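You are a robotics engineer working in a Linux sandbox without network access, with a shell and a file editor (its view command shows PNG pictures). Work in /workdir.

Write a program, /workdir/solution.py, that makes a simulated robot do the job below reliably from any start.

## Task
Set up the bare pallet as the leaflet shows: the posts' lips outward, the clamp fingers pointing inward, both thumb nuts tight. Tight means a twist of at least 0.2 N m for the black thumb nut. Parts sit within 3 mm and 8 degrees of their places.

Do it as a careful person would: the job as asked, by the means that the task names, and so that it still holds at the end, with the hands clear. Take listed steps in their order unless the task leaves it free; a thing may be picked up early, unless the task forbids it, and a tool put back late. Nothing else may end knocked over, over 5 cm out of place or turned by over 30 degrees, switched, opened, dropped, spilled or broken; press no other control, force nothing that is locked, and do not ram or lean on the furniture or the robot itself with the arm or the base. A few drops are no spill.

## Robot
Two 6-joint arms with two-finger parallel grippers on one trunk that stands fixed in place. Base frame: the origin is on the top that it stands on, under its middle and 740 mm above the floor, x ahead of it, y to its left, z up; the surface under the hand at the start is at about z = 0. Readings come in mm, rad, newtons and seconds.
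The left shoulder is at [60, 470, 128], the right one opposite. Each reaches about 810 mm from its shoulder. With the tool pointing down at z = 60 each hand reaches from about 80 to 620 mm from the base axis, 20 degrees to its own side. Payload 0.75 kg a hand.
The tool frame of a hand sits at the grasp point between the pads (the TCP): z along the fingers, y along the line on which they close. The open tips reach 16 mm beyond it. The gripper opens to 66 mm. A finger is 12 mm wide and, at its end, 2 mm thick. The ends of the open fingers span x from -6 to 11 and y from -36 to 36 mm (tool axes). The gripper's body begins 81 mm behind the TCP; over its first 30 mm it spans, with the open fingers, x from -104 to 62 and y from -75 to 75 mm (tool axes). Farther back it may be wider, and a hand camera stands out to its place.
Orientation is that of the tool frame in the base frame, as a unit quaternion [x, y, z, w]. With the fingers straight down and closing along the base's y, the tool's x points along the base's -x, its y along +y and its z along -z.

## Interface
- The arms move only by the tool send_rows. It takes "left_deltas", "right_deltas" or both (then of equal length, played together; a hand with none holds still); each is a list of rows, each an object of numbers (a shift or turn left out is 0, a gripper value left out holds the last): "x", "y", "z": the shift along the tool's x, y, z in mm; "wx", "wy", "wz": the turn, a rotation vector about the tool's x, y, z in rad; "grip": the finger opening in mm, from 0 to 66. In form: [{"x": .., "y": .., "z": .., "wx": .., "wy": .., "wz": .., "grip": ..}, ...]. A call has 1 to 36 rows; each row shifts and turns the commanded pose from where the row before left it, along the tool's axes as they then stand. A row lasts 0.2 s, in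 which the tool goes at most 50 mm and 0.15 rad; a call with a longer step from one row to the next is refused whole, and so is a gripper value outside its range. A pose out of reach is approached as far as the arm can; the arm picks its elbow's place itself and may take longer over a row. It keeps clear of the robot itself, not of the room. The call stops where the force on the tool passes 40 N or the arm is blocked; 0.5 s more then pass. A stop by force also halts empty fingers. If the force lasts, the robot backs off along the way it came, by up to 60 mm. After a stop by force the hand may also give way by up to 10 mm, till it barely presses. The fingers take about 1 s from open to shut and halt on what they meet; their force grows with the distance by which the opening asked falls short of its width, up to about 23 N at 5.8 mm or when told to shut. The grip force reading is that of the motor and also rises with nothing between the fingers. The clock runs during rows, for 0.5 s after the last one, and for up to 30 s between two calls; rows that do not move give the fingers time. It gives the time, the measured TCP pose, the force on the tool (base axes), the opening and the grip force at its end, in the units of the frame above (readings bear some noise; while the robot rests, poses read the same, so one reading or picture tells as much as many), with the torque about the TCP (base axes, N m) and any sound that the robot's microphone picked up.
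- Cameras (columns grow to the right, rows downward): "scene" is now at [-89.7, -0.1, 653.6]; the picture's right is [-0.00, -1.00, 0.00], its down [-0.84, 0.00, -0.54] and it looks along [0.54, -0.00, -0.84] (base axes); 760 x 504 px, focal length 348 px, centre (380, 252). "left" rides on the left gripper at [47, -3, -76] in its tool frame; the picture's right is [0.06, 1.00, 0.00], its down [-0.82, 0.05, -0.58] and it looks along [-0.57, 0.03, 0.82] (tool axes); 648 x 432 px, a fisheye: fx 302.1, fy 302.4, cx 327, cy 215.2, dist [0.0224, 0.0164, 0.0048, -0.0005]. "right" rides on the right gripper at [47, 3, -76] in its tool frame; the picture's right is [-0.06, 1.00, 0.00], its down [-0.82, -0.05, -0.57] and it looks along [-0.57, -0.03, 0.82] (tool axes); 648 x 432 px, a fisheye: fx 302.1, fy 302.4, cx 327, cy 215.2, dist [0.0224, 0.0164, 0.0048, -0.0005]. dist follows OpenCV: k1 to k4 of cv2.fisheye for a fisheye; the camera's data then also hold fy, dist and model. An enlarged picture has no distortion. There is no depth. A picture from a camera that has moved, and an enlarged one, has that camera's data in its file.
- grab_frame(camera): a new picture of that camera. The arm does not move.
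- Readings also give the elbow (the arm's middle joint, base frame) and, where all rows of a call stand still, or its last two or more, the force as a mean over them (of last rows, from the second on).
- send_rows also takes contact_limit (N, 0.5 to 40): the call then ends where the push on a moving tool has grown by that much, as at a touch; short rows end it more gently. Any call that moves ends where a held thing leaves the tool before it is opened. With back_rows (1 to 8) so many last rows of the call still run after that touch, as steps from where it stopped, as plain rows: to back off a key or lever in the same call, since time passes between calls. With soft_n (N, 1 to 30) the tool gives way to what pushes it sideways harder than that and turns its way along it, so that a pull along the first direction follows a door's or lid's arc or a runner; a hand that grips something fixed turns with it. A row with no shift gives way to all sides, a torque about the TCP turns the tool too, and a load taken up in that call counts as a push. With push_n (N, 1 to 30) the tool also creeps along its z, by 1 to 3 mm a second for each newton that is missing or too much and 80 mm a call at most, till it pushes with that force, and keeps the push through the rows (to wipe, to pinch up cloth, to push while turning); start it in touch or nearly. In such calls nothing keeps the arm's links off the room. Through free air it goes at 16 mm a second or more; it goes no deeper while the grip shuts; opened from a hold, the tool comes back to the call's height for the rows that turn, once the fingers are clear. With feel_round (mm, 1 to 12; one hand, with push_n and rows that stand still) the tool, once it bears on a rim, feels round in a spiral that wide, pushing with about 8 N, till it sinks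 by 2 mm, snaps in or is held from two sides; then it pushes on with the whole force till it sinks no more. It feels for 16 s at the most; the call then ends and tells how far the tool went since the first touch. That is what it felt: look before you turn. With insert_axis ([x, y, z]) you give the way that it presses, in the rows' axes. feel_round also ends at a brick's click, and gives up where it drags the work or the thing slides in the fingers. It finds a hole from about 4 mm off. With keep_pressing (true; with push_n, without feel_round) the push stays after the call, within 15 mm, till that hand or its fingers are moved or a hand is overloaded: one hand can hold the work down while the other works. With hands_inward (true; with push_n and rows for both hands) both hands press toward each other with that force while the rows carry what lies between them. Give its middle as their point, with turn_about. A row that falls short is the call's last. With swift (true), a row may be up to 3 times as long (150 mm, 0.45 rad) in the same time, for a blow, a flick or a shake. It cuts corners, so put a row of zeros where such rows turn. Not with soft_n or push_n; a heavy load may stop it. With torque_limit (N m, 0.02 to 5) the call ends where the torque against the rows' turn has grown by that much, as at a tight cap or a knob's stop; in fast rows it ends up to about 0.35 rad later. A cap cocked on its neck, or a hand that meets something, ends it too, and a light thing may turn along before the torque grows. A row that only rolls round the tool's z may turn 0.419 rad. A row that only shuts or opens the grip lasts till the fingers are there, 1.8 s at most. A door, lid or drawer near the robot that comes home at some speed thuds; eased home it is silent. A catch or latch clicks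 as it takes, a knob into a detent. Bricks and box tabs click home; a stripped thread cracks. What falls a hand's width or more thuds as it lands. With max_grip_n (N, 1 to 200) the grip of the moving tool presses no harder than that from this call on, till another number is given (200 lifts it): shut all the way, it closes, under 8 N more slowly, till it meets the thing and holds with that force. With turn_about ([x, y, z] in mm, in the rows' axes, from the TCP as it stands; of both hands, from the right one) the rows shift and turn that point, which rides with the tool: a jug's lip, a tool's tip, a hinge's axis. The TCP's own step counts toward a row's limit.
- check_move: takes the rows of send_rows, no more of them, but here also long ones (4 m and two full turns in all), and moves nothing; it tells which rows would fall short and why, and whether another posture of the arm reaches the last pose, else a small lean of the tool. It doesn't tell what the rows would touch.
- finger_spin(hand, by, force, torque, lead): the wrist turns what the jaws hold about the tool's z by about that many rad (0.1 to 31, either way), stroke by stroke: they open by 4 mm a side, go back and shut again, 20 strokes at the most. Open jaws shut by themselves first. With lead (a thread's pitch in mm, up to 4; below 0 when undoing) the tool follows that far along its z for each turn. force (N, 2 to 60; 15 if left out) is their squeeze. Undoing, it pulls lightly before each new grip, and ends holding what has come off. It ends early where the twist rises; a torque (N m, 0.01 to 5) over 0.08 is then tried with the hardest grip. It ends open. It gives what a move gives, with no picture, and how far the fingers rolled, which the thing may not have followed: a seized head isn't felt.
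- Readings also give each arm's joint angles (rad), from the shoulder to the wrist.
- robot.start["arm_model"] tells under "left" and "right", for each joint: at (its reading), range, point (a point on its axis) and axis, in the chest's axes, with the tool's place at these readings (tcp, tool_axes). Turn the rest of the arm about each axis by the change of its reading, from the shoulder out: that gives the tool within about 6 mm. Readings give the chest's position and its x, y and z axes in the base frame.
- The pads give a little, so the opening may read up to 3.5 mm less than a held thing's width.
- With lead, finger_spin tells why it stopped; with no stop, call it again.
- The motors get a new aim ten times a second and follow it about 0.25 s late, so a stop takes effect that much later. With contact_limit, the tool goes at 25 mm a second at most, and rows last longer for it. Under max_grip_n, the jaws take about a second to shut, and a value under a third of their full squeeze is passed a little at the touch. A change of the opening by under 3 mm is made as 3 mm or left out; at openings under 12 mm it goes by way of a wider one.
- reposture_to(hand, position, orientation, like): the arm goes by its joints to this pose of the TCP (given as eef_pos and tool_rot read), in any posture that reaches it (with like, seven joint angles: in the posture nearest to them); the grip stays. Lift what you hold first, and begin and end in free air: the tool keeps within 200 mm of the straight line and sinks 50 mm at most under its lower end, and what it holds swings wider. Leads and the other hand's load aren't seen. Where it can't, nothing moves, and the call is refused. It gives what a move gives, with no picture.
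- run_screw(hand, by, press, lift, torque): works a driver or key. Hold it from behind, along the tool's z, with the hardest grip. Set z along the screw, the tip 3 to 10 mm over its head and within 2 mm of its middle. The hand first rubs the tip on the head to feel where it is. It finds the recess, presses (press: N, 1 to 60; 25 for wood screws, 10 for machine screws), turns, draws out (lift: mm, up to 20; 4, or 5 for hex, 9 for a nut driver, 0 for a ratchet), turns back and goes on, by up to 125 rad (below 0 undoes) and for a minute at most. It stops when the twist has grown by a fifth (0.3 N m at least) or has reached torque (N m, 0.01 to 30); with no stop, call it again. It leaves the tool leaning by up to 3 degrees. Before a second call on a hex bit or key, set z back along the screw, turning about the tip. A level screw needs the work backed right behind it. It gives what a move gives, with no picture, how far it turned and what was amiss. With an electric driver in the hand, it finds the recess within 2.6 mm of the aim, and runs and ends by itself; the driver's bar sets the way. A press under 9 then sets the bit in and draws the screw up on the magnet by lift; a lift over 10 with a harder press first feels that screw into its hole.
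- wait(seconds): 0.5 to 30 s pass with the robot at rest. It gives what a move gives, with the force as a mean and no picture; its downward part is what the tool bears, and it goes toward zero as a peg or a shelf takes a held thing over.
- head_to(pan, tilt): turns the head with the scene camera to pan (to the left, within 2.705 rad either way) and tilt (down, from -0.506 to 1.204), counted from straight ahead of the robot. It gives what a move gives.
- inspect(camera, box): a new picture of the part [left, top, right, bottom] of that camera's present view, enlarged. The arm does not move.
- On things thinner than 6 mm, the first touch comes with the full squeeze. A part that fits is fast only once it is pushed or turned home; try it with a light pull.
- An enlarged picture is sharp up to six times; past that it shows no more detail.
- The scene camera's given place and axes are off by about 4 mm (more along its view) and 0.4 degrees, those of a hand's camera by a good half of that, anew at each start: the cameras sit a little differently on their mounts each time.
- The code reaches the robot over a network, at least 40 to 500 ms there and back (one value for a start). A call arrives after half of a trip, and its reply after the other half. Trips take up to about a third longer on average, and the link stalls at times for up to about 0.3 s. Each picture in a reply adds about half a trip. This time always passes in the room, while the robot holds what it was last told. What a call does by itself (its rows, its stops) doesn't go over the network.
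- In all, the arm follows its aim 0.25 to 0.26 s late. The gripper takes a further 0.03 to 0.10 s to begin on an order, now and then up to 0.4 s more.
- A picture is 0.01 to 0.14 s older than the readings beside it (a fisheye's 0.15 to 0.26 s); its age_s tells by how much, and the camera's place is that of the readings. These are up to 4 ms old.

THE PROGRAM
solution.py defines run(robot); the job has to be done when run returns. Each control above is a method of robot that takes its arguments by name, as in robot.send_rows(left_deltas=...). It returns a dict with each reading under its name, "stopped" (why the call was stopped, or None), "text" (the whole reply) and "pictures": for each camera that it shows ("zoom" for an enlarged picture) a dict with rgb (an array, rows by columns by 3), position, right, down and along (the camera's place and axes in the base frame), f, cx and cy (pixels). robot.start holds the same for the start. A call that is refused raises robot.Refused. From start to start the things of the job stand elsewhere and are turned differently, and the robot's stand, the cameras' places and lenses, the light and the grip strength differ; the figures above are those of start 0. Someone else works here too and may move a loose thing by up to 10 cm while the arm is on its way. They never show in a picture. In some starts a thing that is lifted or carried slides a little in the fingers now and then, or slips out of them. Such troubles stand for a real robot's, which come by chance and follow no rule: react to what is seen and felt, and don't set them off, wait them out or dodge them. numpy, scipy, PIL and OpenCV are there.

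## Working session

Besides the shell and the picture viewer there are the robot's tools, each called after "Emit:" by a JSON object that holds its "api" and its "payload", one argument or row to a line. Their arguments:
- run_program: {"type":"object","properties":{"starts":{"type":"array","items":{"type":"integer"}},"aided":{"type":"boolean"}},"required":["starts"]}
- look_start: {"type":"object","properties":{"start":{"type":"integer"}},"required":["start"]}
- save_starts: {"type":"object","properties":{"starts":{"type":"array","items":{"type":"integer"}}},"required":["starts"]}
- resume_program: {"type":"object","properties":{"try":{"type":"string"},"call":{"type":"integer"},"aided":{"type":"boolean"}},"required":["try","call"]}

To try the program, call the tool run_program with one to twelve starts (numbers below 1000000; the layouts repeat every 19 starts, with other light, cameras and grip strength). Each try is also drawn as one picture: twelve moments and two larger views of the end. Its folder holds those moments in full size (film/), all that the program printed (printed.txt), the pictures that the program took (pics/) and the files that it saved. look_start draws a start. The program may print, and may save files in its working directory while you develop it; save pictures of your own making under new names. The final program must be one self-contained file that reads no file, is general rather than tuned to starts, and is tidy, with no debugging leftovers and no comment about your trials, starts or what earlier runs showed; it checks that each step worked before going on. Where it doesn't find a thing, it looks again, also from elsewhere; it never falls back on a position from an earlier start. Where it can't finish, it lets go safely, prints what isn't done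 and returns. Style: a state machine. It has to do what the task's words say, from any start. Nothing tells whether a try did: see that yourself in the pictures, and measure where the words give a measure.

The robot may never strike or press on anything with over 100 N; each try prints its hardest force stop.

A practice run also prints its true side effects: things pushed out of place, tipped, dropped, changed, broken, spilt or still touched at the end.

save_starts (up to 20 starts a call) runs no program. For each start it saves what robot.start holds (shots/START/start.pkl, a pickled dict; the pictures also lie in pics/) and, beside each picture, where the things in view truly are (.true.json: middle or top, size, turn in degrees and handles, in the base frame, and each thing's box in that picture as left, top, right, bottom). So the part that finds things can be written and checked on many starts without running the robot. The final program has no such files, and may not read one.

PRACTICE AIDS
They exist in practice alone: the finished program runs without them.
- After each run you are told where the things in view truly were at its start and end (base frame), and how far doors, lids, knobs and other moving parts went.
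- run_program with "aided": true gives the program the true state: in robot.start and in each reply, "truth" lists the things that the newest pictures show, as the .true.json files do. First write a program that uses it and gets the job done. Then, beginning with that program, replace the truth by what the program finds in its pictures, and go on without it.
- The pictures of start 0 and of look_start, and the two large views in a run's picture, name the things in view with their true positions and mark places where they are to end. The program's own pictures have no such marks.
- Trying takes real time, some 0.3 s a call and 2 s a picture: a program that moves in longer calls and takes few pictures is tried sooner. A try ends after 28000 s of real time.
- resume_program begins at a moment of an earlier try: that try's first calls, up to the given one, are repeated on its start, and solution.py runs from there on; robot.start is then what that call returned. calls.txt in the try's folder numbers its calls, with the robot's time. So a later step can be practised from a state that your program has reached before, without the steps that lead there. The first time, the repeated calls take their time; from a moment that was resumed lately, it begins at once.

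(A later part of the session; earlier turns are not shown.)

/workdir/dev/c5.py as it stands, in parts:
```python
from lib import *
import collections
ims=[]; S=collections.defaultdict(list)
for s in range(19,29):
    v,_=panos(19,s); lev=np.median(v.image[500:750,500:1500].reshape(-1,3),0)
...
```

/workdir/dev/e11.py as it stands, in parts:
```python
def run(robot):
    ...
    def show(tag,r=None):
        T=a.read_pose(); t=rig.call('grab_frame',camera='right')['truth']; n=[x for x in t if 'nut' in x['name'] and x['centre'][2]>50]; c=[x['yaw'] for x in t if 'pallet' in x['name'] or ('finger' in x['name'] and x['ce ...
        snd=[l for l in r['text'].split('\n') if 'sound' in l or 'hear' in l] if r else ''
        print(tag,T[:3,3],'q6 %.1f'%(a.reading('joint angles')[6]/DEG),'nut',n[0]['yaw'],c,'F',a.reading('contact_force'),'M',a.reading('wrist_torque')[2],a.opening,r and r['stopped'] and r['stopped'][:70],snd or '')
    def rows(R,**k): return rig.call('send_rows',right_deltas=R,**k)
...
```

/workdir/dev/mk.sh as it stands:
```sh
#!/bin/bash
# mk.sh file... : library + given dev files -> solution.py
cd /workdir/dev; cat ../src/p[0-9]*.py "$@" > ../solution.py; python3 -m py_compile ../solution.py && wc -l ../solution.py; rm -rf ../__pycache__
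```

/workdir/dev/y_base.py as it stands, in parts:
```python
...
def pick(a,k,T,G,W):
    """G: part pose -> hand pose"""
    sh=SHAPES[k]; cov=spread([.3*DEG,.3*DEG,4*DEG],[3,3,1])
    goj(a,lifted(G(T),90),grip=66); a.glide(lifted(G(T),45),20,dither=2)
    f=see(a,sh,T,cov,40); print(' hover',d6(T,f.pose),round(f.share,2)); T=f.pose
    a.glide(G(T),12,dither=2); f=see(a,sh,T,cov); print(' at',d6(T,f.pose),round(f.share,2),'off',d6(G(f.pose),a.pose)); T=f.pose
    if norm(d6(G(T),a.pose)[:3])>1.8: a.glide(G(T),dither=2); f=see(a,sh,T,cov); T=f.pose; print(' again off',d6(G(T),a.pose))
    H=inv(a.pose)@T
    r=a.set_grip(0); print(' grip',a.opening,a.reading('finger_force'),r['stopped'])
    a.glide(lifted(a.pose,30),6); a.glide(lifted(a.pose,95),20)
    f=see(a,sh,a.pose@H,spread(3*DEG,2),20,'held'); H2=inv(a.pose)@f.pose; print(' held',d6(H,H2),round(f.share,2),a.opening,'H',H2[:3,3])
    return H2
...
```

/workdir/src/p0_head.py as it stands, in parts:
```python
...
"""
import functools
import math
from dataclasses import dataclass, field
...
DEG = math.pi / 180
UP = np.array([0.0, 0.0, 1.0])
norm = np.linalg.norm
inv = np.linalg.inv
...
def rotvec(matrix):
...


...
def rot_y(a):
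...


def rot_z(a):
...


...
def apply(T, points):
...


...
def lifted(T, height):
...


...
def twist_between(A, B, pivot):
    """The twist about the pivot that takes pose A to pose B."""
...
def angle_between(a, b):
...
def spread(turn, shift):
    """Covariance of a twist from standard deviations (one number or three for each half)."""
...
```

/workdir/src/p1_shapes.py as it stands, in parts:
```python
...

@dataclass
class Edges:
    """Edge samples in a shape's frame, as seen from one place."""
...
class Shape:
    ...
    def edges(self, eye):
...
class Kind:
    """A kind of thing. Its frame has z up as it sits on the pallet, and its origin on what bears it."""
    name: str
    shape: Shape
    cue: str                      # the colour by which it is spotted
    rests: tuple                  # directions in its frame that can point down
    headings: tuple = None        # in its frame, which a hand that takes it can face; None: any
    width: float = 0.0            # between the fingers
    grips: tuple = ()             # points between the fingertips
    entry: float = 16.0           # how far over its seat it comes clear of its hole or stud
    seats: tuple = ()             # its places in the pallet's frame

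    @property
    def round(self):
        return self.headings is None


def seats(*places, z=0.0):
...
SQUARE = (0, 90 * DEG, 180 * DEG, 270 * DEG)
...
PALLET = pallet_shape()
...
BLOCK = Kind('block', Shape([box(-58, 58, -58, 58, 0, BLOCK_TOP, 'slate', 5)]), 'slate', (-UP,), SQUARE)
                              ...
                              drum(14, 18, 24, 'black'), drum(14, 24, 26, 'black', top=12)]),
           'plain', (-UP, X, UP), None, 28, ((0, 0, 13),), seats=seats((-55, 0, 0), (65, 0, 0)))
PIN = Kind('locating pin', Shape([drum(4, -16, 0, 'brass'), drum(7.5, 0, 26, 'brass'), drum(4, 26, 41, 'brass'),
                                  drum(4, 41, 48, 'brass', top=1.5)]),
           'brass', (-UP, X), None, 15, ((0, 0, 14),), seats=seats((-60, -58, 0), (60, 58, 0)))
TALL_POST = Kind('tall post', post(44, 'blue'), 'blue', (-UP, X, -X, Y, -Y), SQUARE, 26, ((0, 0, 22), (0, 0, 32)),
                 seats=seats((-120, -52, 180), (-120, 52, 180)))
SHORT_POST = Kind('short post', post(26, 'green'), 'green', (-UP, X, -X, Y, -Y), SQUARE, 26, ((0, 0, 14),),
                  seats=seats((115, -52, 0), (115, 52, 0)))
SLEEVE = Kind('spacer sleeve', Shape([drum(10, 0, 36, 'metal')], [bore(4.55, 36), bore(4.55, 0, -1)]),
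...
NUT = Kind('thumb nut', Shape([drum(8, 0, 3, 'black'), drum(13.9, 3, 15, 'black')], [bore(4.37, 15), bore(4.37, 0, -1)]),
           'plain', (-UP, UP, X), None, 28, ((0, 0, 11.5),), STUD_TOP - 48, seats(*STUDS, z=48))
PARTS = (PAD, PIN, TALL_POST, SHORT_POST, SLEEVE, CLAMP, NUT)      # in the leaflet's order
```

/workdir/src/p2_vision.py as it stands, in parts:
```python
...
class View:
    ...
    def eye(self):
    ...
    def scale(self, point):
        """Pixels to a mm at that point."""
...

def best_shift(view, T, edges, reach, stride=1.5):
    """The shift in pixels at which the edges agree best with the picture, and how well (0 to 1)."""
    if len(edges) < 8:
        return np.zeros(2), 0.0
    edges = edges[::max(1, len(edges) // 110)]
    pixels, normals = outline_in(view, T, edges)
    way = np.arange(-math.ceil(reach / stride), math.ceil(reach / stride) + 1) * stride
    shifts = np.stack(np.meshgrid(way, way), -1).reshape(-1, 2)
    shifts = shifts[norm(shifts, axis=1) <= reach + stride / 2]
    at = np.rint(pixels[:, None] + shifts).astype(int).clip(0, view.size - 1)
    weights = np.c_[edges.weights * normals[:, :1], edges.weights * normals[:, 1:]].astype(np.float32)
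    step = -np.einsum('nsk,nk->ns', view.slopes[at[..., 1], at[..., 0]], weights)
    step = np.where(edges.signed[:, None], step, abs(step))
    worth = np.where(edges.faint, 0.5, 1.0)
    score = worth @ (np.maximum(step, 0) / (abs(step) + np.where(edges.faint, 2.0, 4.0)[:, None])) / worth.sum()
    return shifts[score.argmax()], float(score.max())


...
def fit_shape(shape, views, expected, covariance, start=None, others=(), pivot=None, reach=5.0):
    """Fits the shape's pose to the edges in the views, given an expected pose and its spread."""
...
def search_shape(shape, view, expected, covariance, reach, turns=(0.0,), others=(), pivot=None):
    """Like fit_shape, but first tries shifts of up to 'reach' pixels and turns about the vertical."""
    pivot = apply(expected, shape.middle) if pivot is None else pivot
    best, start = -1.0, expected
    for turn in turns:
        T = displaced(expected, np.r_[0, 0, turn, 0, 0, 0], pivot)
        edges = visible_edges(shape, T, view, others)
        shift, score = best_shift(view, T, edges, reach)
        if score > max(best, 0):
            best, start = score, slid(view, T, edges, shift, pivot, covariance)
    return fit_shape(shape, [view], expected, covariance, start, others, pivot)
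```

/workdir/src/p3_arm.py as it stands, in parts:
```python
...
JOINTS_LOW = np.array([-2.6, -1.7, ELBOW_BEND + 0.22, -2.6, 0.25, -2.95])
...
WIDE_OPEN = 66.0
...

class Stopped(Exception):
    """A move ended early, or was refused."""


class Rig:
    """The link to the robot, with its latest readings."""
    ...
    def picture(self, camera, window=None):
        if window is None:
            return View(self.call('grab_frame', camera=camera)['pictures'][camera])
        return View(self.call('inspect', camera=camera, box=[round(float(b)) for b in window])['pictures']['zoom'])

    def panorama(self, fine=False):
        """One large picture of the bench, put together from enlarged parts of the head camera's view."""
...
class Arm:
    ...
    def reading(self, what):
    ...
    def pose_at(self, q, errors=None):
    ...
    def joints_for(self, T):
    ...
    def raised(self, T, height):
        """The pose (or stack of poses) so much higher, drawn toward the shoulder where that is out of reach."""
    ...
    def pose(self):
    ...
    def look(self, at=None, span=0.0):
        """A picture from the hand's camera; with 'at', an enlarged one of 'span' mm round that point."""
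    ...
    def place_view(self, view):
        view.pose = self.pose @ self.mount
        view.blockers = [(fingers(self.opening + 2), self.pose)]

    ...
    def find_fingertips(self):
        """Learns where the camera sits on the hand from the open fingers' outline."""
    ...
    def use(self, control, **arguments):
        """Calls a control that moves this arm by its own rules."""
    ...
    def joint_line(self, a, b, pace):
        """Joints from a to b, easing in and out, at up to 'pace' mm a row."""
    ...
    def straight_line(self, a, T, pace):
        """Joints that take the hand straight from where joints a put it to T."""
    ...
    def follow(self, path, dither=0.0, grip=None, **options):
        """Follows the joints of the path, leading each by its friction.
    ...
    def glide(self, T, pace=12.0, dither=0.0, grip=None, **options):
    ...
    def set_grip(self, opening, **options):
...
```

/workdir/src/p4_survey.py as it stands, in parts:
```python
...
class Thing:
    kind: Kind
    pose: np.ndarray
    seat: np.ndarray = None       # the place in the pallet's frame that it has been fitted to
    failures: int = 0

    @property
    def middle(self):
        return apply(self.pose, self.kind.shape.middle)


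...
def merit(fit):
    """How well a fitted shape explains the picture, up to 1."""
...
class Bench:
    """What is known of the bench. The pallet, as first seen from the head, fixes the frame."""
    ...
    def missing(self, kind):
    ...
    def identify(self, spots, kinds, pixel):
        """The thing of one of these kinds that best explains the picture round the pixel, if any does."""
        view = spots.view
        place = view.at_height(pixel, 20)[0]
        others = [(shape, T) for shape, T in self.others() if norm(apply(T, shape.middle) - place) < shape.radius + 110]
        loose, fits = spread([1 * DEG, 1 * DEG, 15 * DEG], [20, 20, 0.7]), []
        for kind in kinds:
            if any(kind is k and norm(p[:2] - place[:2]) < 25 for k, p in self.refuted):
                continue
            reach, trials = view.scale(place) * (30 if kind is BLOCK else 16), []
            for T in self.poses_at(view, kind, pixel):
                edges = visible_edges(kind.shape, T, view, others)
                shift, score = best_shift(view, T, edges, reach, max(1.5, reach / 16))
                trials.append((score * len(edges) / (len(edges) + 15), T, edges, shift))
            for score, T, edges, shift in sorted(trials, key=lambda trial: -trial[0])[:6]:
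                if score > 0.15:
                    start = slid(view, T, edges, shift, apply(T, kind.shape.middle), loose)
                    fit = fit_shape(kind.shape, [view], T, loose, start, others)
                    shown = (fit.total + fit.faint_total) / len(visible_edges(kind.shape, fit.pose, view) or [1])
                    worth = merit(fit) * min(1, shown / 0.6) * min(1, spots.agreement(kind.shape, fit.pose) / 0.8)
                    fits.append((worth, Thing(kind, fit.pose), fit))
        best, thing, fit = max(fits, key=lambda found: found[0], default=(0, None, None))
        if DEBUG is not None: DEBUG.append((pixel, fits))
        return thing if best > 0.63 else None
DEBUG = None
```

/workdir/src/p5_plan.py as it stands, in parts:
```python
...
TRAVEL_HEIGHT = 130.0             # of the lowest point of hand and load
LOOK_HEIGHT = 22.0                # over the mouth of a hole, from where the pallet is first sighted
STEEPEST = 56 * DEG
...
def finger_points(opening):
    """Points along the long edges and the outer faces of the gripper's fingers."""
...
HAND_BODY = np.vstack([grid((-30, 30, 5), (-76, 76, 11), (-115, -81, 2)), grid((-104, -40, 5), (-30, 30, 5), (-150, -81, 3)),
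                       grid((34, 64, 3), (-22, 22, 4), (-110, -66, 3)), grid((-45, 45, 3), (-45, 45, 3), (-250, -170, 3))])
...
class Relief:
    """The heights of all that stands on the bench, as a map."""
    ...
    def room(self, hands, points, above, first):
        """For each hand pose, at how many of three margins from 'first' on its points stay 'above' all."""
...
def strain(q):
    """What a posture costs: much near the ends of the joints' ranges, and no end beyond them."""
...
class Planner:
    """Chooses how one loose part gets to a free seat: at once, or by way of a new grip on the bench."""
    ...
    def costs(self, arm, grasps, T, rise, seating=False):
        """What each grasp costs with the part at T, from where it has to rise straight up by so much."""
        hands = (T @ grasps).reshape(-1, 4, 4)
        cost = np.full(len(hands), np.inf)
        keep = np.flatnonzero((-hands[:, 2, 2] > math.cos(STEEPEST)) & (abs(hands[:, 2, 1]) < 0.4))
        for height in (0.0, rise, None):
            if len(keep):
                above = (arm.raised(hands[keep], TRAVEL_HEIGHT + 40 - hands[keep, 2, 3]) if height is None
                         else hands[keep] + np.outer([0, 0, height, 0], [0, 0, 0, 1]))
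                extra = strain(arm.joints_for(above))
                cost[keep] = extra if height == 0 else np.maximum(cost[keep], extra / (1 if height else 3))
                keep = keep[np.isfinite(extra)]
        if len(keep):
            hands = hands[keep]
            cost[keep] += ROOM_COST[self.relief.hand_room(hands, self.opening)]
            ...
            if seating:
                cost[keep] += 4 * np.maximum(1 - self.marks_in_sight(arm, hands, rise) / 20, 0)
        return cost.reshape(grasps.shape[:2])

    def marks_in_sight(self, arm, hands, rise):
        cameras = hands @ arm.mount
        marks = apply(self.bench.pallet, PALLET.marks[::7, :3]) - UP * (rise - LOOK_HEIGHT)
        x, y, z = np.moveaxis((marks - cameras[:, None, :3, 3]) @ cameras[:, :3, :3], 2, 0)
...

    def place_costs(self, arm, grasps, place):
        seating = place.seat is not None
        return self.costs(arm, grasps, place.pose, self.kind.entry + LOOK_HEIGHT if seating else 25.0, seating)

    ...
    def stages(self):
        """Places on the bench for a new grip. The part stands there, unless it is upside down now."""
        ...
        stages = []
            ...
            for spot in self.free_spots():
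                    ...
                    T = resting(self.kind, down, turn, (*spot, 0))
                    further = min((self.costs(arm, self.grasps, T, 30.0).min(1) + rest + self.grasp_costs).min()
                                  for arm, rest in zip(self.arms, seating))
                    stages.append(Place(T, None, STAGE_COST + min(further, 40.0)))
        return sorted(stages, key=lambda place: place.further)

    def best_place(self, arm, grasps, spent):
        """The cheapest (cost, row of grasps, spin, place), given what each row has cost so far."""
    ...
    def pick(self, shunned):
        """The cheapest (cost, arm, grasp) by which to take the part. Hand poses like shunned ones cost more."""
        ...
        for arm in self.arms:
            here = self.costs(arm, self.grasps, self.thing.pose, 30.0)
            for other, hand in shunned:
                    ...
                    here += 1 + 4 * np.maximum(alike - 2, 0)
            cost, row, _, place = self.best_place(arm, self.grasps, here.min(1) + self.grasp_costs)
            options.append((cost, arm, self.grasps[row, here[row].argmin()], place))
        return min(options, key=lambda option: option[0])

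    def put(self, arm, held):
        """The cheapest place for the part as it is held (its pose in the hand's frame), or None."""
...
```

```bash
cd /workdir/dev; python3 - <<'E'
p='/workdir/src/p2_vision.py'; s=open(p).read()
s=s.replace("def best_shift(view, T, edges, reach, stride=1.5):","def best_shift(view, T, edges, reach):")
s=s.replace("    edges = edges[::max(1, len(edges) // 110)]\n","    edges, stride = edges[::max(1, len(edges) // 110)], min(max(1.5, reach / 16), 3.0)\n")
s=s.replace("    return fit_shape(shape, [view], expected, covariance, start, others, pivot)\n","    return fit_shape(shape, [view], expected, covariance, start, others, pivot, np.clip(1.5 * view.scale(apply(start, shape.middle)), 5, 12))\n")
open(p,'w').write(s)
p='/workdir/src/p4_survey.py'; s=open(p).read()
s=s.replace("best_shift(view, T, edges, reach, max(1.5, reach / 16))","best_shift(view, T, edges, reach)")
s=s.replace("fits.append((worth, Thing(kind, fit.pose), fit))","fits.append((worth * (1 if T[2, 2] > 0.9 else 0.96), Thing(kind, fit.pose), fit))")
s=s.replace("        if DEBUG is not None: DEBUG.append((pixel, fits))\n","        if DEBUG is not None: DEBUG.append((pixel, fits))  #DBG\n").replace("DEBUG = None\n","DEBUG = None  #DBG\n")
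s=s.replace("    failures: int = 0\n","    tight: bool = False\n")
open(p,'w').write(s)
p='/workdir/src/p1_shapes.py'; s=open(p).read()
s=s.replace("    seats: tuple = ()             # its places in the pallet's frame\n","    seats: tuple = ()             # its places in the pallet's frame\n    wobble: float = 0.0           # what it costs more to stand it on the bench\n")
s=s.replace("seats=seats((-55, 0, 0), (65, 0, 0)))","seats=seats((-55, 0, 0), (65, 0, 0)), wobble=8)").replace("seats=seats((-60, -58, 0), (60, 58, 0)))","seats=seats((-60, -58, 0), (60, 58, 0)), wobble=12)")
s=s.replace("seats=seats((-120, -52, 180), (-120, 52, 180)))","seats=seats((-120, -52, 180), (-120, 52, 180)), wobble=4)").replace("seats=seats((115, -52, 0), (115, 52, 0)))","seats=seats((115, -52, 0), (115, 52, 0)), wobble=2)")
open(p,'w').write(s)
p='/workdir/src/p5_plan.py'; s=open(p).read()
s=s.replace("STAGE_COST + min(further, 40.0)","STAGE_COST + self.kind.wobble + min(further, 40.0)")
s=s.replace("""        seating = place.seat is not None
        return self.costs(arm, grasps, place.pose, self.kind.entry + LOOK_HEIGHT if seating else 25.0, seating)""","""        seating = place.seat is not None
        return self.costs(arm, grasps, place.pose, max(RISE, seating * (self.kind.entry + LOOK_HEIGHT)), seating)""")
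s=s.replace("T, 30.0)","T, RISE)").replace("self.thing.pose, 30.0)","self.thing.pose, RISE)")
s=s.replace("self.marks_in_sight(arm, hands, rise)","self.marks_in_sight(arm, hands)").replace("def marks_in_sight(self, arm, hands, rise)","def marks_in_sight(self, arm, hands)").replace("UP * (rise - LOOK_HEIGHT)","UP * self.kind.entry")
s=s.replace("LOOK_HEIGHT = 22.0 ","RISE = 48.0                       # by which open fingers come clear of any part\nLOOK_HEIGHT = 22.0 ")
s=s.replace('''@dataclass
class Place:''','''def pointing_down(place, heading=0.0, lean=0.0):
    """A hand pose that faces that heading, with its fingers leaning forward by so much."""
    return pose(rot_z(heading) @ rot_y(math.pi - lean), place)


def parking(arm):
    return pointing_down((*(arm.shoulder[:2] + [270, 0]), 220))


def route(arm, T, relief, load=None):
    """Joints that take the hand up, across and down to T, clear of all. 'load' is points in the hand's frame."""
    points = np.vstack([finger_points(WIDE_OPEN), HAND_BODY] + ([] if load is None else [load]))
    for extra, via in ((0, []), (50, []), (100, []), (50, [arm.joints_for(parking(arm))])):
        rises = [max(TRAVEL_HEIGHT + extra - apply(hand, points)[:, 2].min(), 0) for hand in (arm.pose, T)]
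        up, down = ([arm.joints_for(arm.raised(hand, height) if height else hand) for height in np.linspace(0, rise, 2 + int(rise / 24))]
                    for hand, rise in zip((arm.pose, T), rises))
        stops = [up[-1], *via, down[-1]]
        across = [q for a, b in zip(stops, stops[1:]) for q in arm.joint_line(a, b, 42)]
        if relief.room(np.array([arm.pose_at(q) for q in across]), points, 15.0, 2).min() > 0:
            return up[1:] + across + down[-2::-1]
    raise Trouble('there is no clear way for the hand')


@dataclass
class Place:''')
open(p,'w').write(s)
p='/workdir/src/p3_arm.py'; s=open(p).read()
s=s.replace('''class Stopped(Exception):
    """A move ended early, or was refused."""
''','''class Trouble(Exception):
    """A step did not work out."""


class Stopped(Trouble):
    """A move ended early, or was refused."""
''')
s=s.rstrip('\n')+'''

    def relax(self):
        """Makes the present pose the commanded one, so that the hand does not spring when it lets go."""
        self.use('reposture_to', hand=self.name, position=self.reading('eef_pos'), orientation=self.reading('tool_rot'),
                 like=self.reading('joint angles'))

    def press_down(self, rows, force, **options):
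        """Lets the hand creep straight down till it pushes with that force."""
        way = -self.pose[2, :3]
        return self.use('send_rows', **{f'{self.name}_deltas': [{}] * min(rows, 36)}, push_n=force, insert_axis=way.tolist(), **options)

    def roll(self, by, step, **options):
        """Turns the last joint alone by that angle about the tool's z, and holds still for a row."""
        count = 1 + int(abs(by) / step)
        aim = self.aim @ pose(rot_z(by))
        reply = self.use('send_rows', **{f'{self.name}_deltas': [{'wz': by / count}] * count + [{}]}, **options)
        if not reply['stopped']:
            self.aim = aim
        return reply


'''
open(p,'w').write(s)
E
cat > ../src/p6_job.py <<'E'
# ------------------------------------------------------------------ the job

MOST_SETBACKS = 14                # for one step of the leaflet
THREAD_PITCH, THREAD_LENGTH = 1.25, 7.5
NUT_GRIP_HEIGHT, NUT_OPENING = 23.0, 44.0
STROKE = 2.7                      # the last joint rolls between minus and plus this
TIGHT, TIGHT_ENOUGH = 0.40, 0.28  # N m beyond the wrist's own friction


class State(Enum):
    PREPARE = auto()
    SURVEY = auto()
    SEARCH = auto()
    PLAN = auto()
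    APPROACH = auto()
    GRIP = auto()
    CARRY = auto()
    SET_DOWN = auto()
    ALIGN = auto()
    INSERT = auto()
    RELEASE = auto()
    REACH_NUT = auto()
    RUN_DOWN = auto()
    TIGHTEN = auto()
    VERIFY = auto()
    RECOVER = auto()
    GIVE_UP = auto()
    DONE = auto()


def turned(covariance, R):
    """A twist's covariance, given along the axes R, along the base's axes."""
    both = np.kron(np.eye(2), R)
    return both @ covariance @ both.T


def misfit(kind, T, goal):
    """How far a part at T is from the goal: sideways at its foot, upward, and in angle."""
    foot = UP * kind.shape.corners[:, 2].min()
    off = apply(T, foot) - apply(goal, foot)
    angle = angle_between(T[:3, 2], goal[:3, 2]) if kind.round else norm(rotvec(T[:3, :3] @ goal[:3, :3].T))
    return norm(off[:2]), off[2], angle


class Job:
    """The state machine. Each state is a method that does one step, checks it and names the next state."""

    def __init__(self, robot):
        self.rig = Rig(robot)
        self.bench = Bench([arm.shoulder for arm in self.rig.arms])
        self.calibrated = []
        self.setbacks = collections.Counter()
        self.shunned = collections.defaultdict(list)
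        self.arm = self.rig.arms[0]
        self.thing = self.planner = self.grasp = self.place = None
        self.held = None          # the pose of the part in the hand's frame, while it is gripped
        self.spin_joints = None

    def run(self):
        state = State.PREPARE
        while state is not State.DONE:
            trace('==', state.name, self.arm.name, self.thing and self.thing.kind.name)  #DBG
            try:
                state = getattr(self, state.name.lower())()
            except Trouble as trouble:
                print(f'{state.name.lower()}: {trouble}')
                trace('TROUBLE', trouble)  #DBG
                self.setbacks[self.step] += 1
                state = (State.DONE if state is State.GIVE_UP else
                         State.GIVE_UP if self.setbacks[self.step] > MOST_SETBACKS else State.RECOVER)
        left = [kind.name for kind in PARTS if self.unfinished(kind)]
        print('Not done: ' + ', '.join(left) if left else 'The pallet is set up.')

    def unfinished(self, kind):
        done = [t for t in self.bench.things if t.kind is kind and t.seat is not None and (t.tight or kind is not NUT)]
        return len(done) < len(kind.seats)

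    @property
    def step(self):
        """The kind of part that the leaflet calls for next."""
        return next(filter(self.unfinished, PARTS), None)

    # ---- helpers

    def travel(self, arm, T, **options):
        load = apply(self.held, self.thing.kind.shape.corners) if self.held is not None and arm is self.arm else None
        arm.follow(route(arm, T, Relief(self.bench, but=self.thing if load is not None else None), load), **options)
        if norm(arm.pose[:3, 3] - T[:3, 3]) > 30:
            raise Trouble(f'the {arm.name} hand did not get where it was sent')

    def park(self, but=None):
        for arm in self.rig.arms:
            if arm is not but and norm(arm.pose[:3, 3] - parking(arm)[:3, 3]) > 30:
                self.travel(arm, parking(arm), grip=WIDE_OPEN)

    def sight(self, guesses, covariance, doubt):
        """Fits the present part in an enlarged picture from the hand. Returns its pose, or None."""
        shape = self.thing.kind.shape
        middle, others = apply(guesses[0], shape.middle), self.bench.others(self.thing)
        view = self.arm.look(middle, 2.3 * shape.radius + 2 * doubt)
        turns = (0.0,) if self.thing.kind.round and abs(guesses[0][2, 2]) > 0.9 else np.linspace(-1, 1, 3) * covariance[2, 2] ** 0.5
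        fits = [search_shape(shape, view, T, covariance, doubt * view.scale(middle), turns, others) for T in guesses]
        fits = [fit_shape(shape, [view], T, covariance, fit.pose, others, reach=8) for T, fit in zip(guesses, fits)]
        fit = max(fits, key=merit)
        trace('sight', [round(merit(f), 2) for f in fits], '%.2f' % fit.share, d6(guesses[0], fit.pose), view=view, shape=self.thing.kind.name, T=fit.pose, others=others)  #DBG
        return fit.pose if merit(fit) > 0.35 else None

    def sight_held(self, doubt):
        """Checks that the part is still in the fingers, and measures how it sits there."""
        if self.arm.opening < self.thing.kind.width - 6:
            raise Trouble(f'the {self.thing.kind.name} is not in the fingers')
        play = turned(spread(np.array([0.7, 4, 0.7]) * DEG, [3, 0.7, 3]), self.arm.pose[:3, :3])
        hand = self.arm.pose
        T = self.sight([hand @ self.held], play, doubt)
        if T is None:
            raise Trouble(f'the {self.thing.kind.name} does not show in the fingers')
        self.held = inv(self.arm.pose) @ T

    def sight_pallet(self):
        """Measures where the hand is over the pallet."""
        view, others = self.arm.look(), self.bench.others(self.thing)[1:]
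        part = self.thing.pose if self.held is None else self.arm.pose @ self.held
        before = self.arm.pose  #DBG
        seen = self.arm.calibrate(view, self.bench.pallet, others + [(self.thing.kind.shape, part)])
        trace('pallet', seen, d6(before, self.arm.pose), view=view, shape='pallet', T=self.bench.pallet, others=others + [(self.thing.kind.shape, part)])  #DBG
        if not seen:
            raise Trouble('the pallet does not show where it should be')

    def let_go(self, rise=RISE, dither=0.0):
        arm = self.arm
        arm.relax()
        arm.set_grip(self.planner.opening)
        self.held = None
        arm.glide(lifted(arm.pose, rise), 10, dither)

    # ---- getting to know the bench

    def prepare(self):
        """Clears the head's view, finds the pallet, and calibrates each arm over it."""
        for arm in self.rig.arms:
            if self.bench.pallet is None:
                arm.glide(parking(arm), 35, grip=WIDE_OPEN)
        for pan, tilt in ((0.0, 1.08), (0.0, 0.95), (0.3, 1.05), (-0.3, 1.05)):
            if self.bench.pallet is None:
                self.rig.call('head_to', pan=pan, tilt=tilt)
                self.rig.call('wait', seconds=0.5)
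                self.bench.survey(self.rig.panorama())
        if self.bench.pallet is None:
            raise Trouble('the pallet does not show')
        for self.arm in [arm for arm in self.rig.arms if arm not in self.calibrated]:
            self.park()
            self.bench.survey(self.rig.panorama()) if self.setbacks else None
            self.calibrate(self.arm)
            self.calibrated.append(self.arm)
        return State.SURVEY

    def calibrate(self, arm):
        middle = apply(self.bench.pallet, PALLET.middle)[:2]
        outward = math.atan2(*(middle - arm.shoulder[:2])[::-1])
        tips, views = arm.find_fingertips(), 0
        for turn, lean in ((0, 0), (80, 0), (-80, 0), (0, 25), (45, 10), (-45, 10)):
            if views < 4:
                heading = outward + turn * DEG
                place = np.r_[middle, 170] - rot_z(heading)[:, 0] * (80 + 2 * lean)
                self.travel(arm, arm.raised(pointing_down(place, heading, lean * DEG), 0))
                tips = tips or arm.find_fingertips()
                view = arm.look(); before = arm.pose  #DBG
                views += arm.calibrate(view, self.bench.pallet, self.bench.others()[1:])
                trace('cal', tips, views, d6(before, arm.pose), view=view, shape='pallet', T=self.bench.pallet, others=self.bench.others()[1:])  #DBG
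        if not tips or views < 3:
            raise Trouble(f'the {arm.name} arm could not be calibrated')

    def survey(self):
        self.park()
        self.thing = None
        view = self.rig.panorama()
        seen = self.bench.survey(view)
        trace('survey', seen, self.bench.pallet[:2, 3], '%.2f' % (math.atan2(self.bench.pallet[1, 0], self.bench.pallet[0, 0]) / DEG), 'missing', [k.name for k in (BLOCK, *PARTS) if self.bench.missing(k)], things=[(t.kind.name, t.pose) for t in self.bench.things])  #DBG
        if not seen:
            raise Trouble('the pallet does not show')
        return State.PLAN

    def search(self):
        """Looks for a part that the survey missed: more closely from the head, then from both hands."""
        kind = self.step
        self.park()
        self.bench.survey(self.rig.panorama(fine=True))
        for arm in self.rig.arms:
            for distance, heading in ((380, -80), (430, -55), (430, -25), (380, 5), (230, -45), (520, -40)):
                if self.bench.missing(kind):
                    self.arm, heading = arm, heading * DEG * arm.side
                    self.park(but=arm)
                    place = np.r_[arm.shoulder[:2], 200] + rot_z(heading)[:, 0] * distance
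                    self.travel(arm, arm.raised(pointing_down(place, heading, -15 * DEG), 0))
                    self.bench.search_from_hand(arm.look())
        if self.bench.missing(kind):
            self.bench.refuted.clear()
            self.setbacks[kind] += 4
            raise Trouble(f'a {kind.name} is nowhere to be seen')
        return State.PLAN

    def plan(self):
        """Chooses the next part, the arm and the grasp."""
        kind = self.step
        if kind is None:
            return State.VERIFY
        things = [thing for thing in self.bench.things if thing.kind is kind]
        for self.thing in things:
            if self.thing.seat is not None and kind is NUT and not self.thing.tight:
                return State.REACH_NUT
        loose = [thing for thing in things if thing.seat is None]
        if not loose:
            return State.SEARCH
        for gap in (11, 5):
            planners = [Planner(self.rig.arms, self.bench, thing, gap) for thing in loose]
            (cost, arm, self.grasp), self.planner = min(((p.pick(self.shunned[kind]), p) for p in planners), key=lambda o: o[0][0])
            if np.isfinite(cost):
                self.arm, self.thing = arm, self.planner.thing
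                trace('plan', kind.name, self.thing.pose[:3, 3], 'up %.2f' % self.thing.pose[2, 2], arm.name, 'cost %.1f' % cost, 'tilt %.0f' % (math.acos(min(1, -(self.thing.pose @ self.grasp)[2, 2])) / DEG), gap)  #DBG
                return State.APPROACH
        self.bench.things = [thing for thing in self.bench.things if thing not in loose]
        raise Trouble(f'no hand can get at the {kind.name}')

    # ---- taking a part

    def approach(self):
        """Looks at the part from above it, then lowers the open fingers round it."""
        arm, thing, kind = self.arm, self.thing, self.thing.kind
        self.park(but=arm)
        hand = thing.pose @ self.grasp
        self.travel(arm, arm.raised(hand, max(RISE, 102 - hand[2, 3])), dither=2, grip=self.planner.opening)
        alike = [thing.pose @ pose(rot_z(turn)) for turn in (SQUARE if kind.headings is SQUARE else [0.0])]
        T = self.sight(alike, spread([1 * DEG, 1 * DEG, 5 * DEG], [8, 8, 1.5]), 14)
        if T is None:
            self.bench.things.remove(thing)
            self.bench.refuted.append((kind, thing.middle))
            raise Trouble(f'the {kind.name} is not where it was seen')
        change, thing.pose = twist_between(thing.pose, T, thing.middle), T
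        if norm(change[:3]) > 15 * DEG or norm(change[3:]) > 9:
            self.setbacks[kind] += 1
            return State.PLAN
        self.shunned[kind].append((arm, hand))
        above = arm.straight_line(arm.joints, lifted(T @ self.grasp, RISE - 8), 16)
        arm.follow(above + arm.straight_line(above[-1], T @ self.grasp, 10), dither=2)
        for _ in range(4):
            T = self.sight([thing.pose], spread([1 * DEG, 1 * DEG, 2 * DEG], [3, 3, 1.5]), 6)
            if T is None:
                raise Trouble(f'the {kind.name} is not between the fingers')
            thing.pose, off = T, inv(arm.pose) @ T @ self.grasp
            trace('off', off[:3, 3], rotvec(off[:3, :3]) / DEG)  #DBG
            if (abs(off[:3, 3]) < [2.0, 2.0, 2.5]).all():
                return State.GRIP
            arm.glide(T @ self.grasp, dither=2)
        if norm(off[:3, 3]) > 5:
            raise Trouble('the hand does not come to rest at the part')
        return State.GRIP

    def grip(self):
        arm, kind = self.arm, self.thing.kind
        off = inv(arm.pose) @ self.thing.pose @ self.grasp
        arm.set_grip(0)
        trace('grip', arm.opening, arm.reading('finger_force'))  #DBG
        if not -5 < arm.opening - kind.width < 3:
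            raise Trouble(f'the fingers did not close on the {kind.name}')
        self.held = pose(None, off[:3, 3] * [1, 0, 1]) @ inv(self.grasp)
        arm.glide(lifted(arm.pose, RISE), 7)
        self.sight_held(6)
        return State.CARRY

    def carry(self):
        arm, kind = self.arm, self.thing.kind
        self.place = self.planner.put(arm, self.held) or Place(self.thing.pose)
        height = kind.entry + LOOK_HEIGHT if self.place.seat is not None else 30.0
        trace('place', self.place.pose[:3, 3], self.place.seat is not None, 'tilt %.0f' % (math.acos(min(1, -(self.place.pose @ inv(self.held))[2, 2])) / DEG), arm.joints_for(self.place.pose @ inv(self.held)))  #DBG
        self.travel(arm, lifted(self.place.pose, height) @ inv(self.held), dither=2)
        self.sight_held(6)
        return State.SET_DOWN if self.place.seat is None else State.ALIGN

    def set_down(self):
        """Stands the part on the bench, for a new grip."""
        arm, thing, goal = self.arm, self.thing, self.place.pose
        arm.glide(lifted(goal, 7) @ inv(self.held), 8, dither=2)
        self.sight_held(3)
        arm.press_down(8, 3)
        thing.pose = arm.pose @ self.held
        trace('down', d6(goal, thing.pose), arm.reading('contact_force'))  #DBG
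        if thing.pose[2, 3] > goal[2, 3] + 5:
            raise Trouble(f'the {thing.kind.name} does not reach the bench')
        thing.pose = pose(goal[:3, :3], np.r_[thing.pose[:2, 3], goal[2, 3]])
        self.let_go()
        self.shunned[thing.kind].clear()
        self.setbacks[thing.kind] += 1
        return State.SURVEY

    # ---- fitting it

    def align(self):
        """Brings the part to rest just over its hole or stud."""
        arm, kind = self.arm, self.thing.kind
        goal = lifted(self.place.pose, kind.entry + 4)
        self.sight_pallet()
        for attempt in range(5):
            arm.glide(goal @ inv(self.held), dither=2)
            self.sight_held(3)
            self.sight_pallet()
            aside, _, angle = misfit(kind, arm.pose @ self.held, goal)
            trace('align', d6(goal, arm.pose @ self.held), '%.1f %.1f' % (aside, angle / DEG))  #DBG
            if aside < 1.2 + 0.3 * attempt and angle < (1.5 + 0.4 * attempt) * DEG:
                return State.INSERT
        raise Trouble(f'the {kind.name} does not line up with its seat')

    def insert(self):
        """Presses the part home. Where it meets a rim, the hand feels round for the way in."""
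        arm, kind = self.arm, self.thing.kind
        home = THREAD_LENGTH if kind is NUT else 0.0
        reply = arm.press_down(round(kind.entry / 3) + 8, 6)
        for attempt in range(3):
            self.sight_held(4)
            _, height, _ = misfit(kind, arm.pose @ self.held, self.place.pose)
            trace('insert', attempt, d6(self.place.pose, arm.pose @ self.held), arm.reading('contact_force'), reply['stopped'], text=reply['text'])  #DBG
            if height < home + 2.2:
                return State.RELEASE
            reply = arm.press_down(10, 8 + 3 * attempt, feel_round=3)
        raise Trouble(f'the {kind.name} does not go home')

    def release(self):
        """Lets go, and checks from above that the part sits in its seat."""
        thing, goal = self.thing, self.place.pose
        thing.pose = lifted(goal, THREAD_LENGTH if thing.kind is NUT else 0.0)
        self.let_go(dither=1)
        thing.seat = self.place.seat
        if not self.is_seated():
            thing.seat = None
            raise Trouble(f'the {thing.kind.name} does not sit in its seat')
        print(f'{thing.kind.name} fitted')
        self.shunned[thing.kind].clear()
        return State.REACH_NUT if thing.kind is NUT else State.SURVEY

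    def is_seated(self):
        thing = self.thing
        self.sight_pallet()
        T = self.sight([thing.pose], spread([1 * DEG, 1 * DEG, 2 * DEG], [0.5, 0.5, 4]), 4)
        if T is None:
            return False
        aside, height, angle = misfit(thing.kind, T, thing.pose)
        trace('seated', '%.1f %.1f %.1f' % (aside, height, angle / DEG))  #DBG
        if aside < 2.5 and height < 2.2 and angle < 6 * DEG:
            return True
        thing.pose = T
        return False

    # ---- the thumb nuts

    def reach_nut(self):
        """Puts the open fingers round the nut, with the wrist's last axis as upright as the reach allows."""
        centre = apply(self.bench.pallet @ self.thing.seat, UP * NUT_GRIP_HEIGHT)
        options = []
        for arm in self.rig.arms:
            heading = math.atan2(*(centre - arm.shoulder)[1::-1])
            for lean in np.arange(0, 20, 0.5) * DEG:
                hand = pointing_down(centre + UP * 9, heading, lean) @ pose(None, (0, 0, 0))
                hand = pointing_down(centre - UP * 11, heading, lean) @ pose(None, (0, 0, -11))
                q = arm.joints_for(hand)
                if q[2] > JOINTS_LOW[2]:
                    options.append((lean / DEG + strain(q) + 0.3 * (arm is not self.arm), arm, hand))
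        if not options:
            raise Trouble('no hand reaches the thumb nut')
        _, self.arm, hand = min(options, key=lambda option: option[0])
        arm = self.arm
        trace('nut', arm.name, hand[:3, 3], 'lean %.1f' % (math.acos(min(1, -hand[2, 2])) / DEG))  #DBG
        self.park(but=arm)
        self.travel(arm, arm.raised(hand, 30), dither=2, grip=NUT_OPENING)
        self.sight_pallet()
        self.spin_pose = hand
        self.centre_on_nut()
        return State.RUN_DOWN

    def centre_on_nut(self):
        arm = self.arm
        for attempt in range(5):
            arm.glide(self.spin_pose, 8, dither=2)
            self.sight_pallet()
            off = arm.pose[:3, 3] - self.spin_pose[:3, 3]
            trace('centre', off)  #DBG
            if norm(off[:2]) < 1.2 + 0.3 * attempt and abs(off[2]) < 2.0:
                return
        raise Trouble('the hand does not come to rest at the thumb nut')

    def roll_to(self, angle, step, **options):
        """Rolls the wrist to that angle from its middle, clockwise as seen from the arm."""
        return self.arm.roll(angle + self.arm.side * self.arm.joints[5], step, **options)

    def run_down(self):
        """Spins the nut down its stud, stroke by stroke, till it meets the clamp finger."""
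        arm = self.arm
        for _ in range(14):
            self.roll_to(-STROKE, 0.4)
            arm.set_grip(0)
            if abs(arm.opening - NUT.width) > 5:
                raise Trouble('the fingers did not close on the thumb nut')
            reply = self.roll_to(STROKE, 0.3, torque_limit=0.15)
            trace('stroke', arm.pose[:3, 3] - self.spin_pose[:3, 3], arm.joints[5], arm.reading('wrist_torque'), arm.reading('contact_force'), arm.opening, reply['stopped'] and reply['stopped'][:50], text=reply['text'])  #DBG
            arm.set_grip(NUT_OPENING)
            off = arm.pose[:3, 3] - self.spin_pose[:3, 3]
            if reply['stopped'] or norm(off) > 2.5:
                self.roll_to(0, 0.4)
                self.centre_on_nut()
            if reply['stopped'] and self.nut_height() < 1.5:
                return State.TIGHTEN
        raise Trouble('the thumb nut does not run down')

    def nut_height(self):
        seat = self.bench.pallet @ self.thing.seat
        T = self.sight([self.thing.pose], spread(1 * DEG, [0.5, 0.5, 5]), 6)
        if T is None:
            raise Trouble('the thumb nut does not show on its stud')
        self.thing.pose = lifted(seat, T[2, 3] - seat[2, 3])
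        trace('nut height', T[2, 3] - seat[2, 3])  #DBG
        return T[2, 3] - seat[2, 3]

    def twist(self):
        """Rolls on by a small step; returns the torque against it."""
        if self.arm.roll(0.04, 0.025)['stopped']:
            raise Trouble('the wrist was stopped')
        return -np.dot(self.arm.reading('wrist_torque'), self.arm.pose[:3, 2])

    def tighten(self):
        """Turns the nut on in small steps till it resists with the torque wanted."""
        arm = self.arm
        self.roll_to(-0.6, 0.3)
        free = [self.twist() for _ in range(6)]
        friction = np.mean(free[1:])
        arm.set_grip(0)
        torques = [0.0]
        while len(torques) < 40 and torques[-1] < TIGHT and not max(torques) > max(TIGHT_ENOUGH, torques[-1] + 0.12):
            torques.append(self.twist() - friction)
        trace('tighten', np.array(free), np.array(torques), arm.opening, arm.reading('finger_force'))  #DBG
        arm.relax()
        arm.set_grip(NUT_OPENING)
        arm.glide(arm.raised(arm.pose, 25), 8)
        self.thing.tight = np.sort(torques)[-2:].mean() > TIGHT_ENOUGH
        if not self.thing.tight:
            raise Trouble('the thumb nut is not tight yet')
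        self.thing.pose = self.bench.pallet @ self.thing.seat
        print(f'thumb nut tightened to {max(torques):.2f} N m')
        return State.SURVEY

    # ---- the end, and troubles

    def verify(self):
        return State.DONE

    def recover(self):
        """Gets the hand clear. A part that is still in it is carried on."""
        arm = self.arm
        arm.relax()
        if self.held is not None and arm.opening > self.thing.kind.width - 6:
            self.sight_held(10) if False else None
            arm.glide(arm.raised(arm.pose, max(0, self.place.pose[2, 3] + self.thing.kind.entry + LOOK_HEIGHT - (arm.pose @ self.held)[2, 3]) if self.place else RISE), 8)
            return State.CARRY
        if self.held is not None:
            self.bench.things.remove(self.thing)
            self.held = None
        if arm.pose[2, 3] < 150:
            arm.set_grip(max(arm.opening, self.planner.opening if self.planner else 0))
            arm.glide(arm.raised(arm.pose, RISE), 8)
        return State.SURVEY if len(self.calibrated) == 2 else State.PREPARE

    def give_up(self):
        if self.held is not None:
            self.place = self.planner.stages[0]
            self.travel(self.arm, lifted(self.place.pose, 30) @ inv(self.held))
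            self.set_down()
        self.park()
        return State.DONE


def run(robot):
    Job(robot).run()
E
python3 - <<'E'
p='/workdir/src/p5_plan.py'; s=open(p).read()
s=s.replace("            cost, row, _, place = self.best_place(","            cost, row, _, _ = self.best_place(").replace("self.grasps[row, here[row].argmin()], place))","self.grasps[row, here[row].argmin()]))")
open(p,'w').write(s)
p='/workdir/src/p0_head.py'; s=open(p).read()
s=s.replace("import functools\n","import collections\nimport functools\n")
open(p,'w').write(s)
E
cat > rec.py <<'E'

# ---- recorder (development only)
import pickle, time, traceback, os
np.set_printoptions(precision=1, suppress=True, linewidth=200)
LOG, REPLIES, STATE = [], [], dict(n=0, t=0.0, truth=None, t0=time.time())
def d6(A, B):
    t = twist_between(A, B, A[:3, 3]); return np.r_[t[3:], t[:3] / DEG]
def trace(*words, view=None, others=(), **extra):
    with np.printoptions(precision=2 if words[0] in ('tighten', 'stroke', 'place') else 1):
        line = '%d %.0f %s' % (STATE['n'], STATE['t'], ' '.join(str(w) for w in words).replace('np.float64', ''))
    with open('trace.txt', 'a') as f: f.write(line + '\n')
    if view is not None:
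        extra['view'] = dict(rgb=cv2.imencode('.jpg', np.asarray(view.rgb, np.uint8), [1, 95])[1], pose=view.pose, read=view.read, focal=view.focal, centre=view.centre, bend=view.bend)
        names = {id(k.shape): k.name for k in (BLOCK, *PARTS)}
        extra['others'] = [(names.get(id(s), 'pallet'), T) for s, T in others]
        extra['blockers'] = [(s.solids[3].corners[4:, 1].max() * -2, T) for s, T in view.blockers]
    LOG.append(dict(line=line, tag=words[0], n=STATE['n'], truth=STATE['truth'], **extra))
class Recorder:
    def __init__(self, robot): self.robot, self.start, self.Refused = robot, robot.start, robot.Refused
    def __getattr__(self, name):
        def call(**k):
            STATE['n'] += 1
            try: r = getattr(self.robot, name)(**k)
            except self.Refused as e: REPLIES.append((name, k, str(e))); raise
            STATE['t'] = r.get('time_s', STATE['t']); STATE['truth'] = r.get('truth') or STATE['truth']
            REPLIES.append((name, k, {a: ({c: {x: y for x, y in p.items() if x != 'rgb'} for c, p in b.items()} if a == 'pictures' else b) for a, b in r.items()}))
            snd = [l for l in r['text'].split('\n') if 'sound' in l or 'heard' in l or 'microph' in l]
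            if snd: trace('SOUND', snd)
            return r
        return call
HOOK = lambda job: None
def run(robot):
    try:
        job = Job(Recorder(robot)); HOOK(job); job.run()
    except Exception: print(traceback.format_exc()[-900:])
    finally:
        print('real %.0f cpu %.0f' % (time.time() - STATE['t0'], time.process_time()))
        pickle.dump(LOG, open('log.pkl', 'wb')); pickle.dump(({a: b for a, b in robot.start.items() if a != 'pictures'}, REPLIES), open('replies.pkl', 'wb'))
E
./mk.sh rec.py
```

```text
1858 ../solution.py
```

Emit:
{"api": "run_program", "payload": {
  "starts": [22],
  "aided": true
}}

```text
start 22: the program ran to its end; ended at 1468 s after 721 calls; force stops 0; side effects: none; picture: runs/020_start22/film.png
truly, at the start (base frame, mm): tall corner post middle [290.0, 456.0, 37.0], turned 4.0 degrees; tall corner post middle [120.0, 61.0, 37.0], turned -76.0 degrees; short corner post middle [289.0, 228.0, 28.0], turned 6.0 degrees; short corner post middle [429.0, 139.0, 28.0], turned -82.0 degrees; rest pad middle [64.0, 48.0, 21.0], turned 178.0 degrees; locating pin middle [203.0, 303.0, 38.0], turned -99.0 degrees; rest pad middle [199.0, 387.0, 21.0], turned -3.0 degrees; locating pin middle [194.0, 241.0, 38.0], turned -99.0 degrees; spacer sleeve middle [336.0, -220.0, 18.0], turned -71.0 degrees; clamp finger middle [6.0, -261.0, 6.0], turned 107.0 degrees; spacer sleeve middle [399.0, -314.0, 18.0], turned 59.0 degrees; clamp finger middle [102.0, -145.0, 6.0], turned 39.0 degrees; black thumb nut middle [136.0, 0.0, 8.0], turned 147.0 degrees; black thumb nut middle [427.0, -146.0, 8.0], turned -80.0 degrees; post block middle [355.0, 305.0, 11.0], turned -90.0 degrees; pin block middle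 [168.0, 277.0, 11.0], turned -99.0 degrees
truly, at the end (base frame, mm): tall corner post middle [238.0, 170.0, 53.0], turned -90.0 degrees; tall corner post middle [342.0, 170.0, 53.0], turned -90.0 degrees; short corner post middle [238.0, -65.0, 44.0], turned 90.0 degrees; short corner post middle [342.0, -65.0, 44.0], turned 90.0 degrees; rest pad middle [290.0, -15.0, 37.0], turned -117.0 degrees; locating pin middle [348.0, -10.0, 48.0], turned -94.0 degrees; rest pad middle [290.0, 105.0, 37.0], turned -28.0 degrees; locating pin middle [232.0, 110.0, 48.0], turned -93.0 degrees; spacer sleeve middle [350.0, 45.0, 50.0], turned -73.0 degrees; clamp finger middle [343.0, 46.0, 74.0], turned -90.0 degrees; spacer sleeve middle [230.0, 46.0, 50.0], turned -127.0 degrees; clamp finger middle [237.0, 46.0, 74.0], turned 90.0 degrees; black thumb nut middle [350.0, 45.0, 87.0], turned -147.0 degrees; black thumb nut middle [230.0, 45.0, 87.0], turned 165.0 degrees; post block middle [355.0, 305.0, 11.0], turned -90.0 degrees; pin block middle [168.0, 277.0, 11.0], turned -99.0 degrees
rest pad fitted
rest pad fitted
insert: the locating pin does not go home
insert: the locating pin does not show in the fingers
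insert: the locating pin does not go home
locating pin fitted
locating pin fitted
tall post fitted
tall post fitted
short post fitted
short post fitted
spacer sleeve fitted
approach: the spacer sleeve is not where it was seen
spacer sleeve fitted
clamp finger fitted
clamp finger fitted
thumb nut fitted
thumb nut tightened to 0.39 N m
thumb nut fitted
thumb nut tightened to 0.36 N m
The pallet is set up.
real 1420 cpu 52
```

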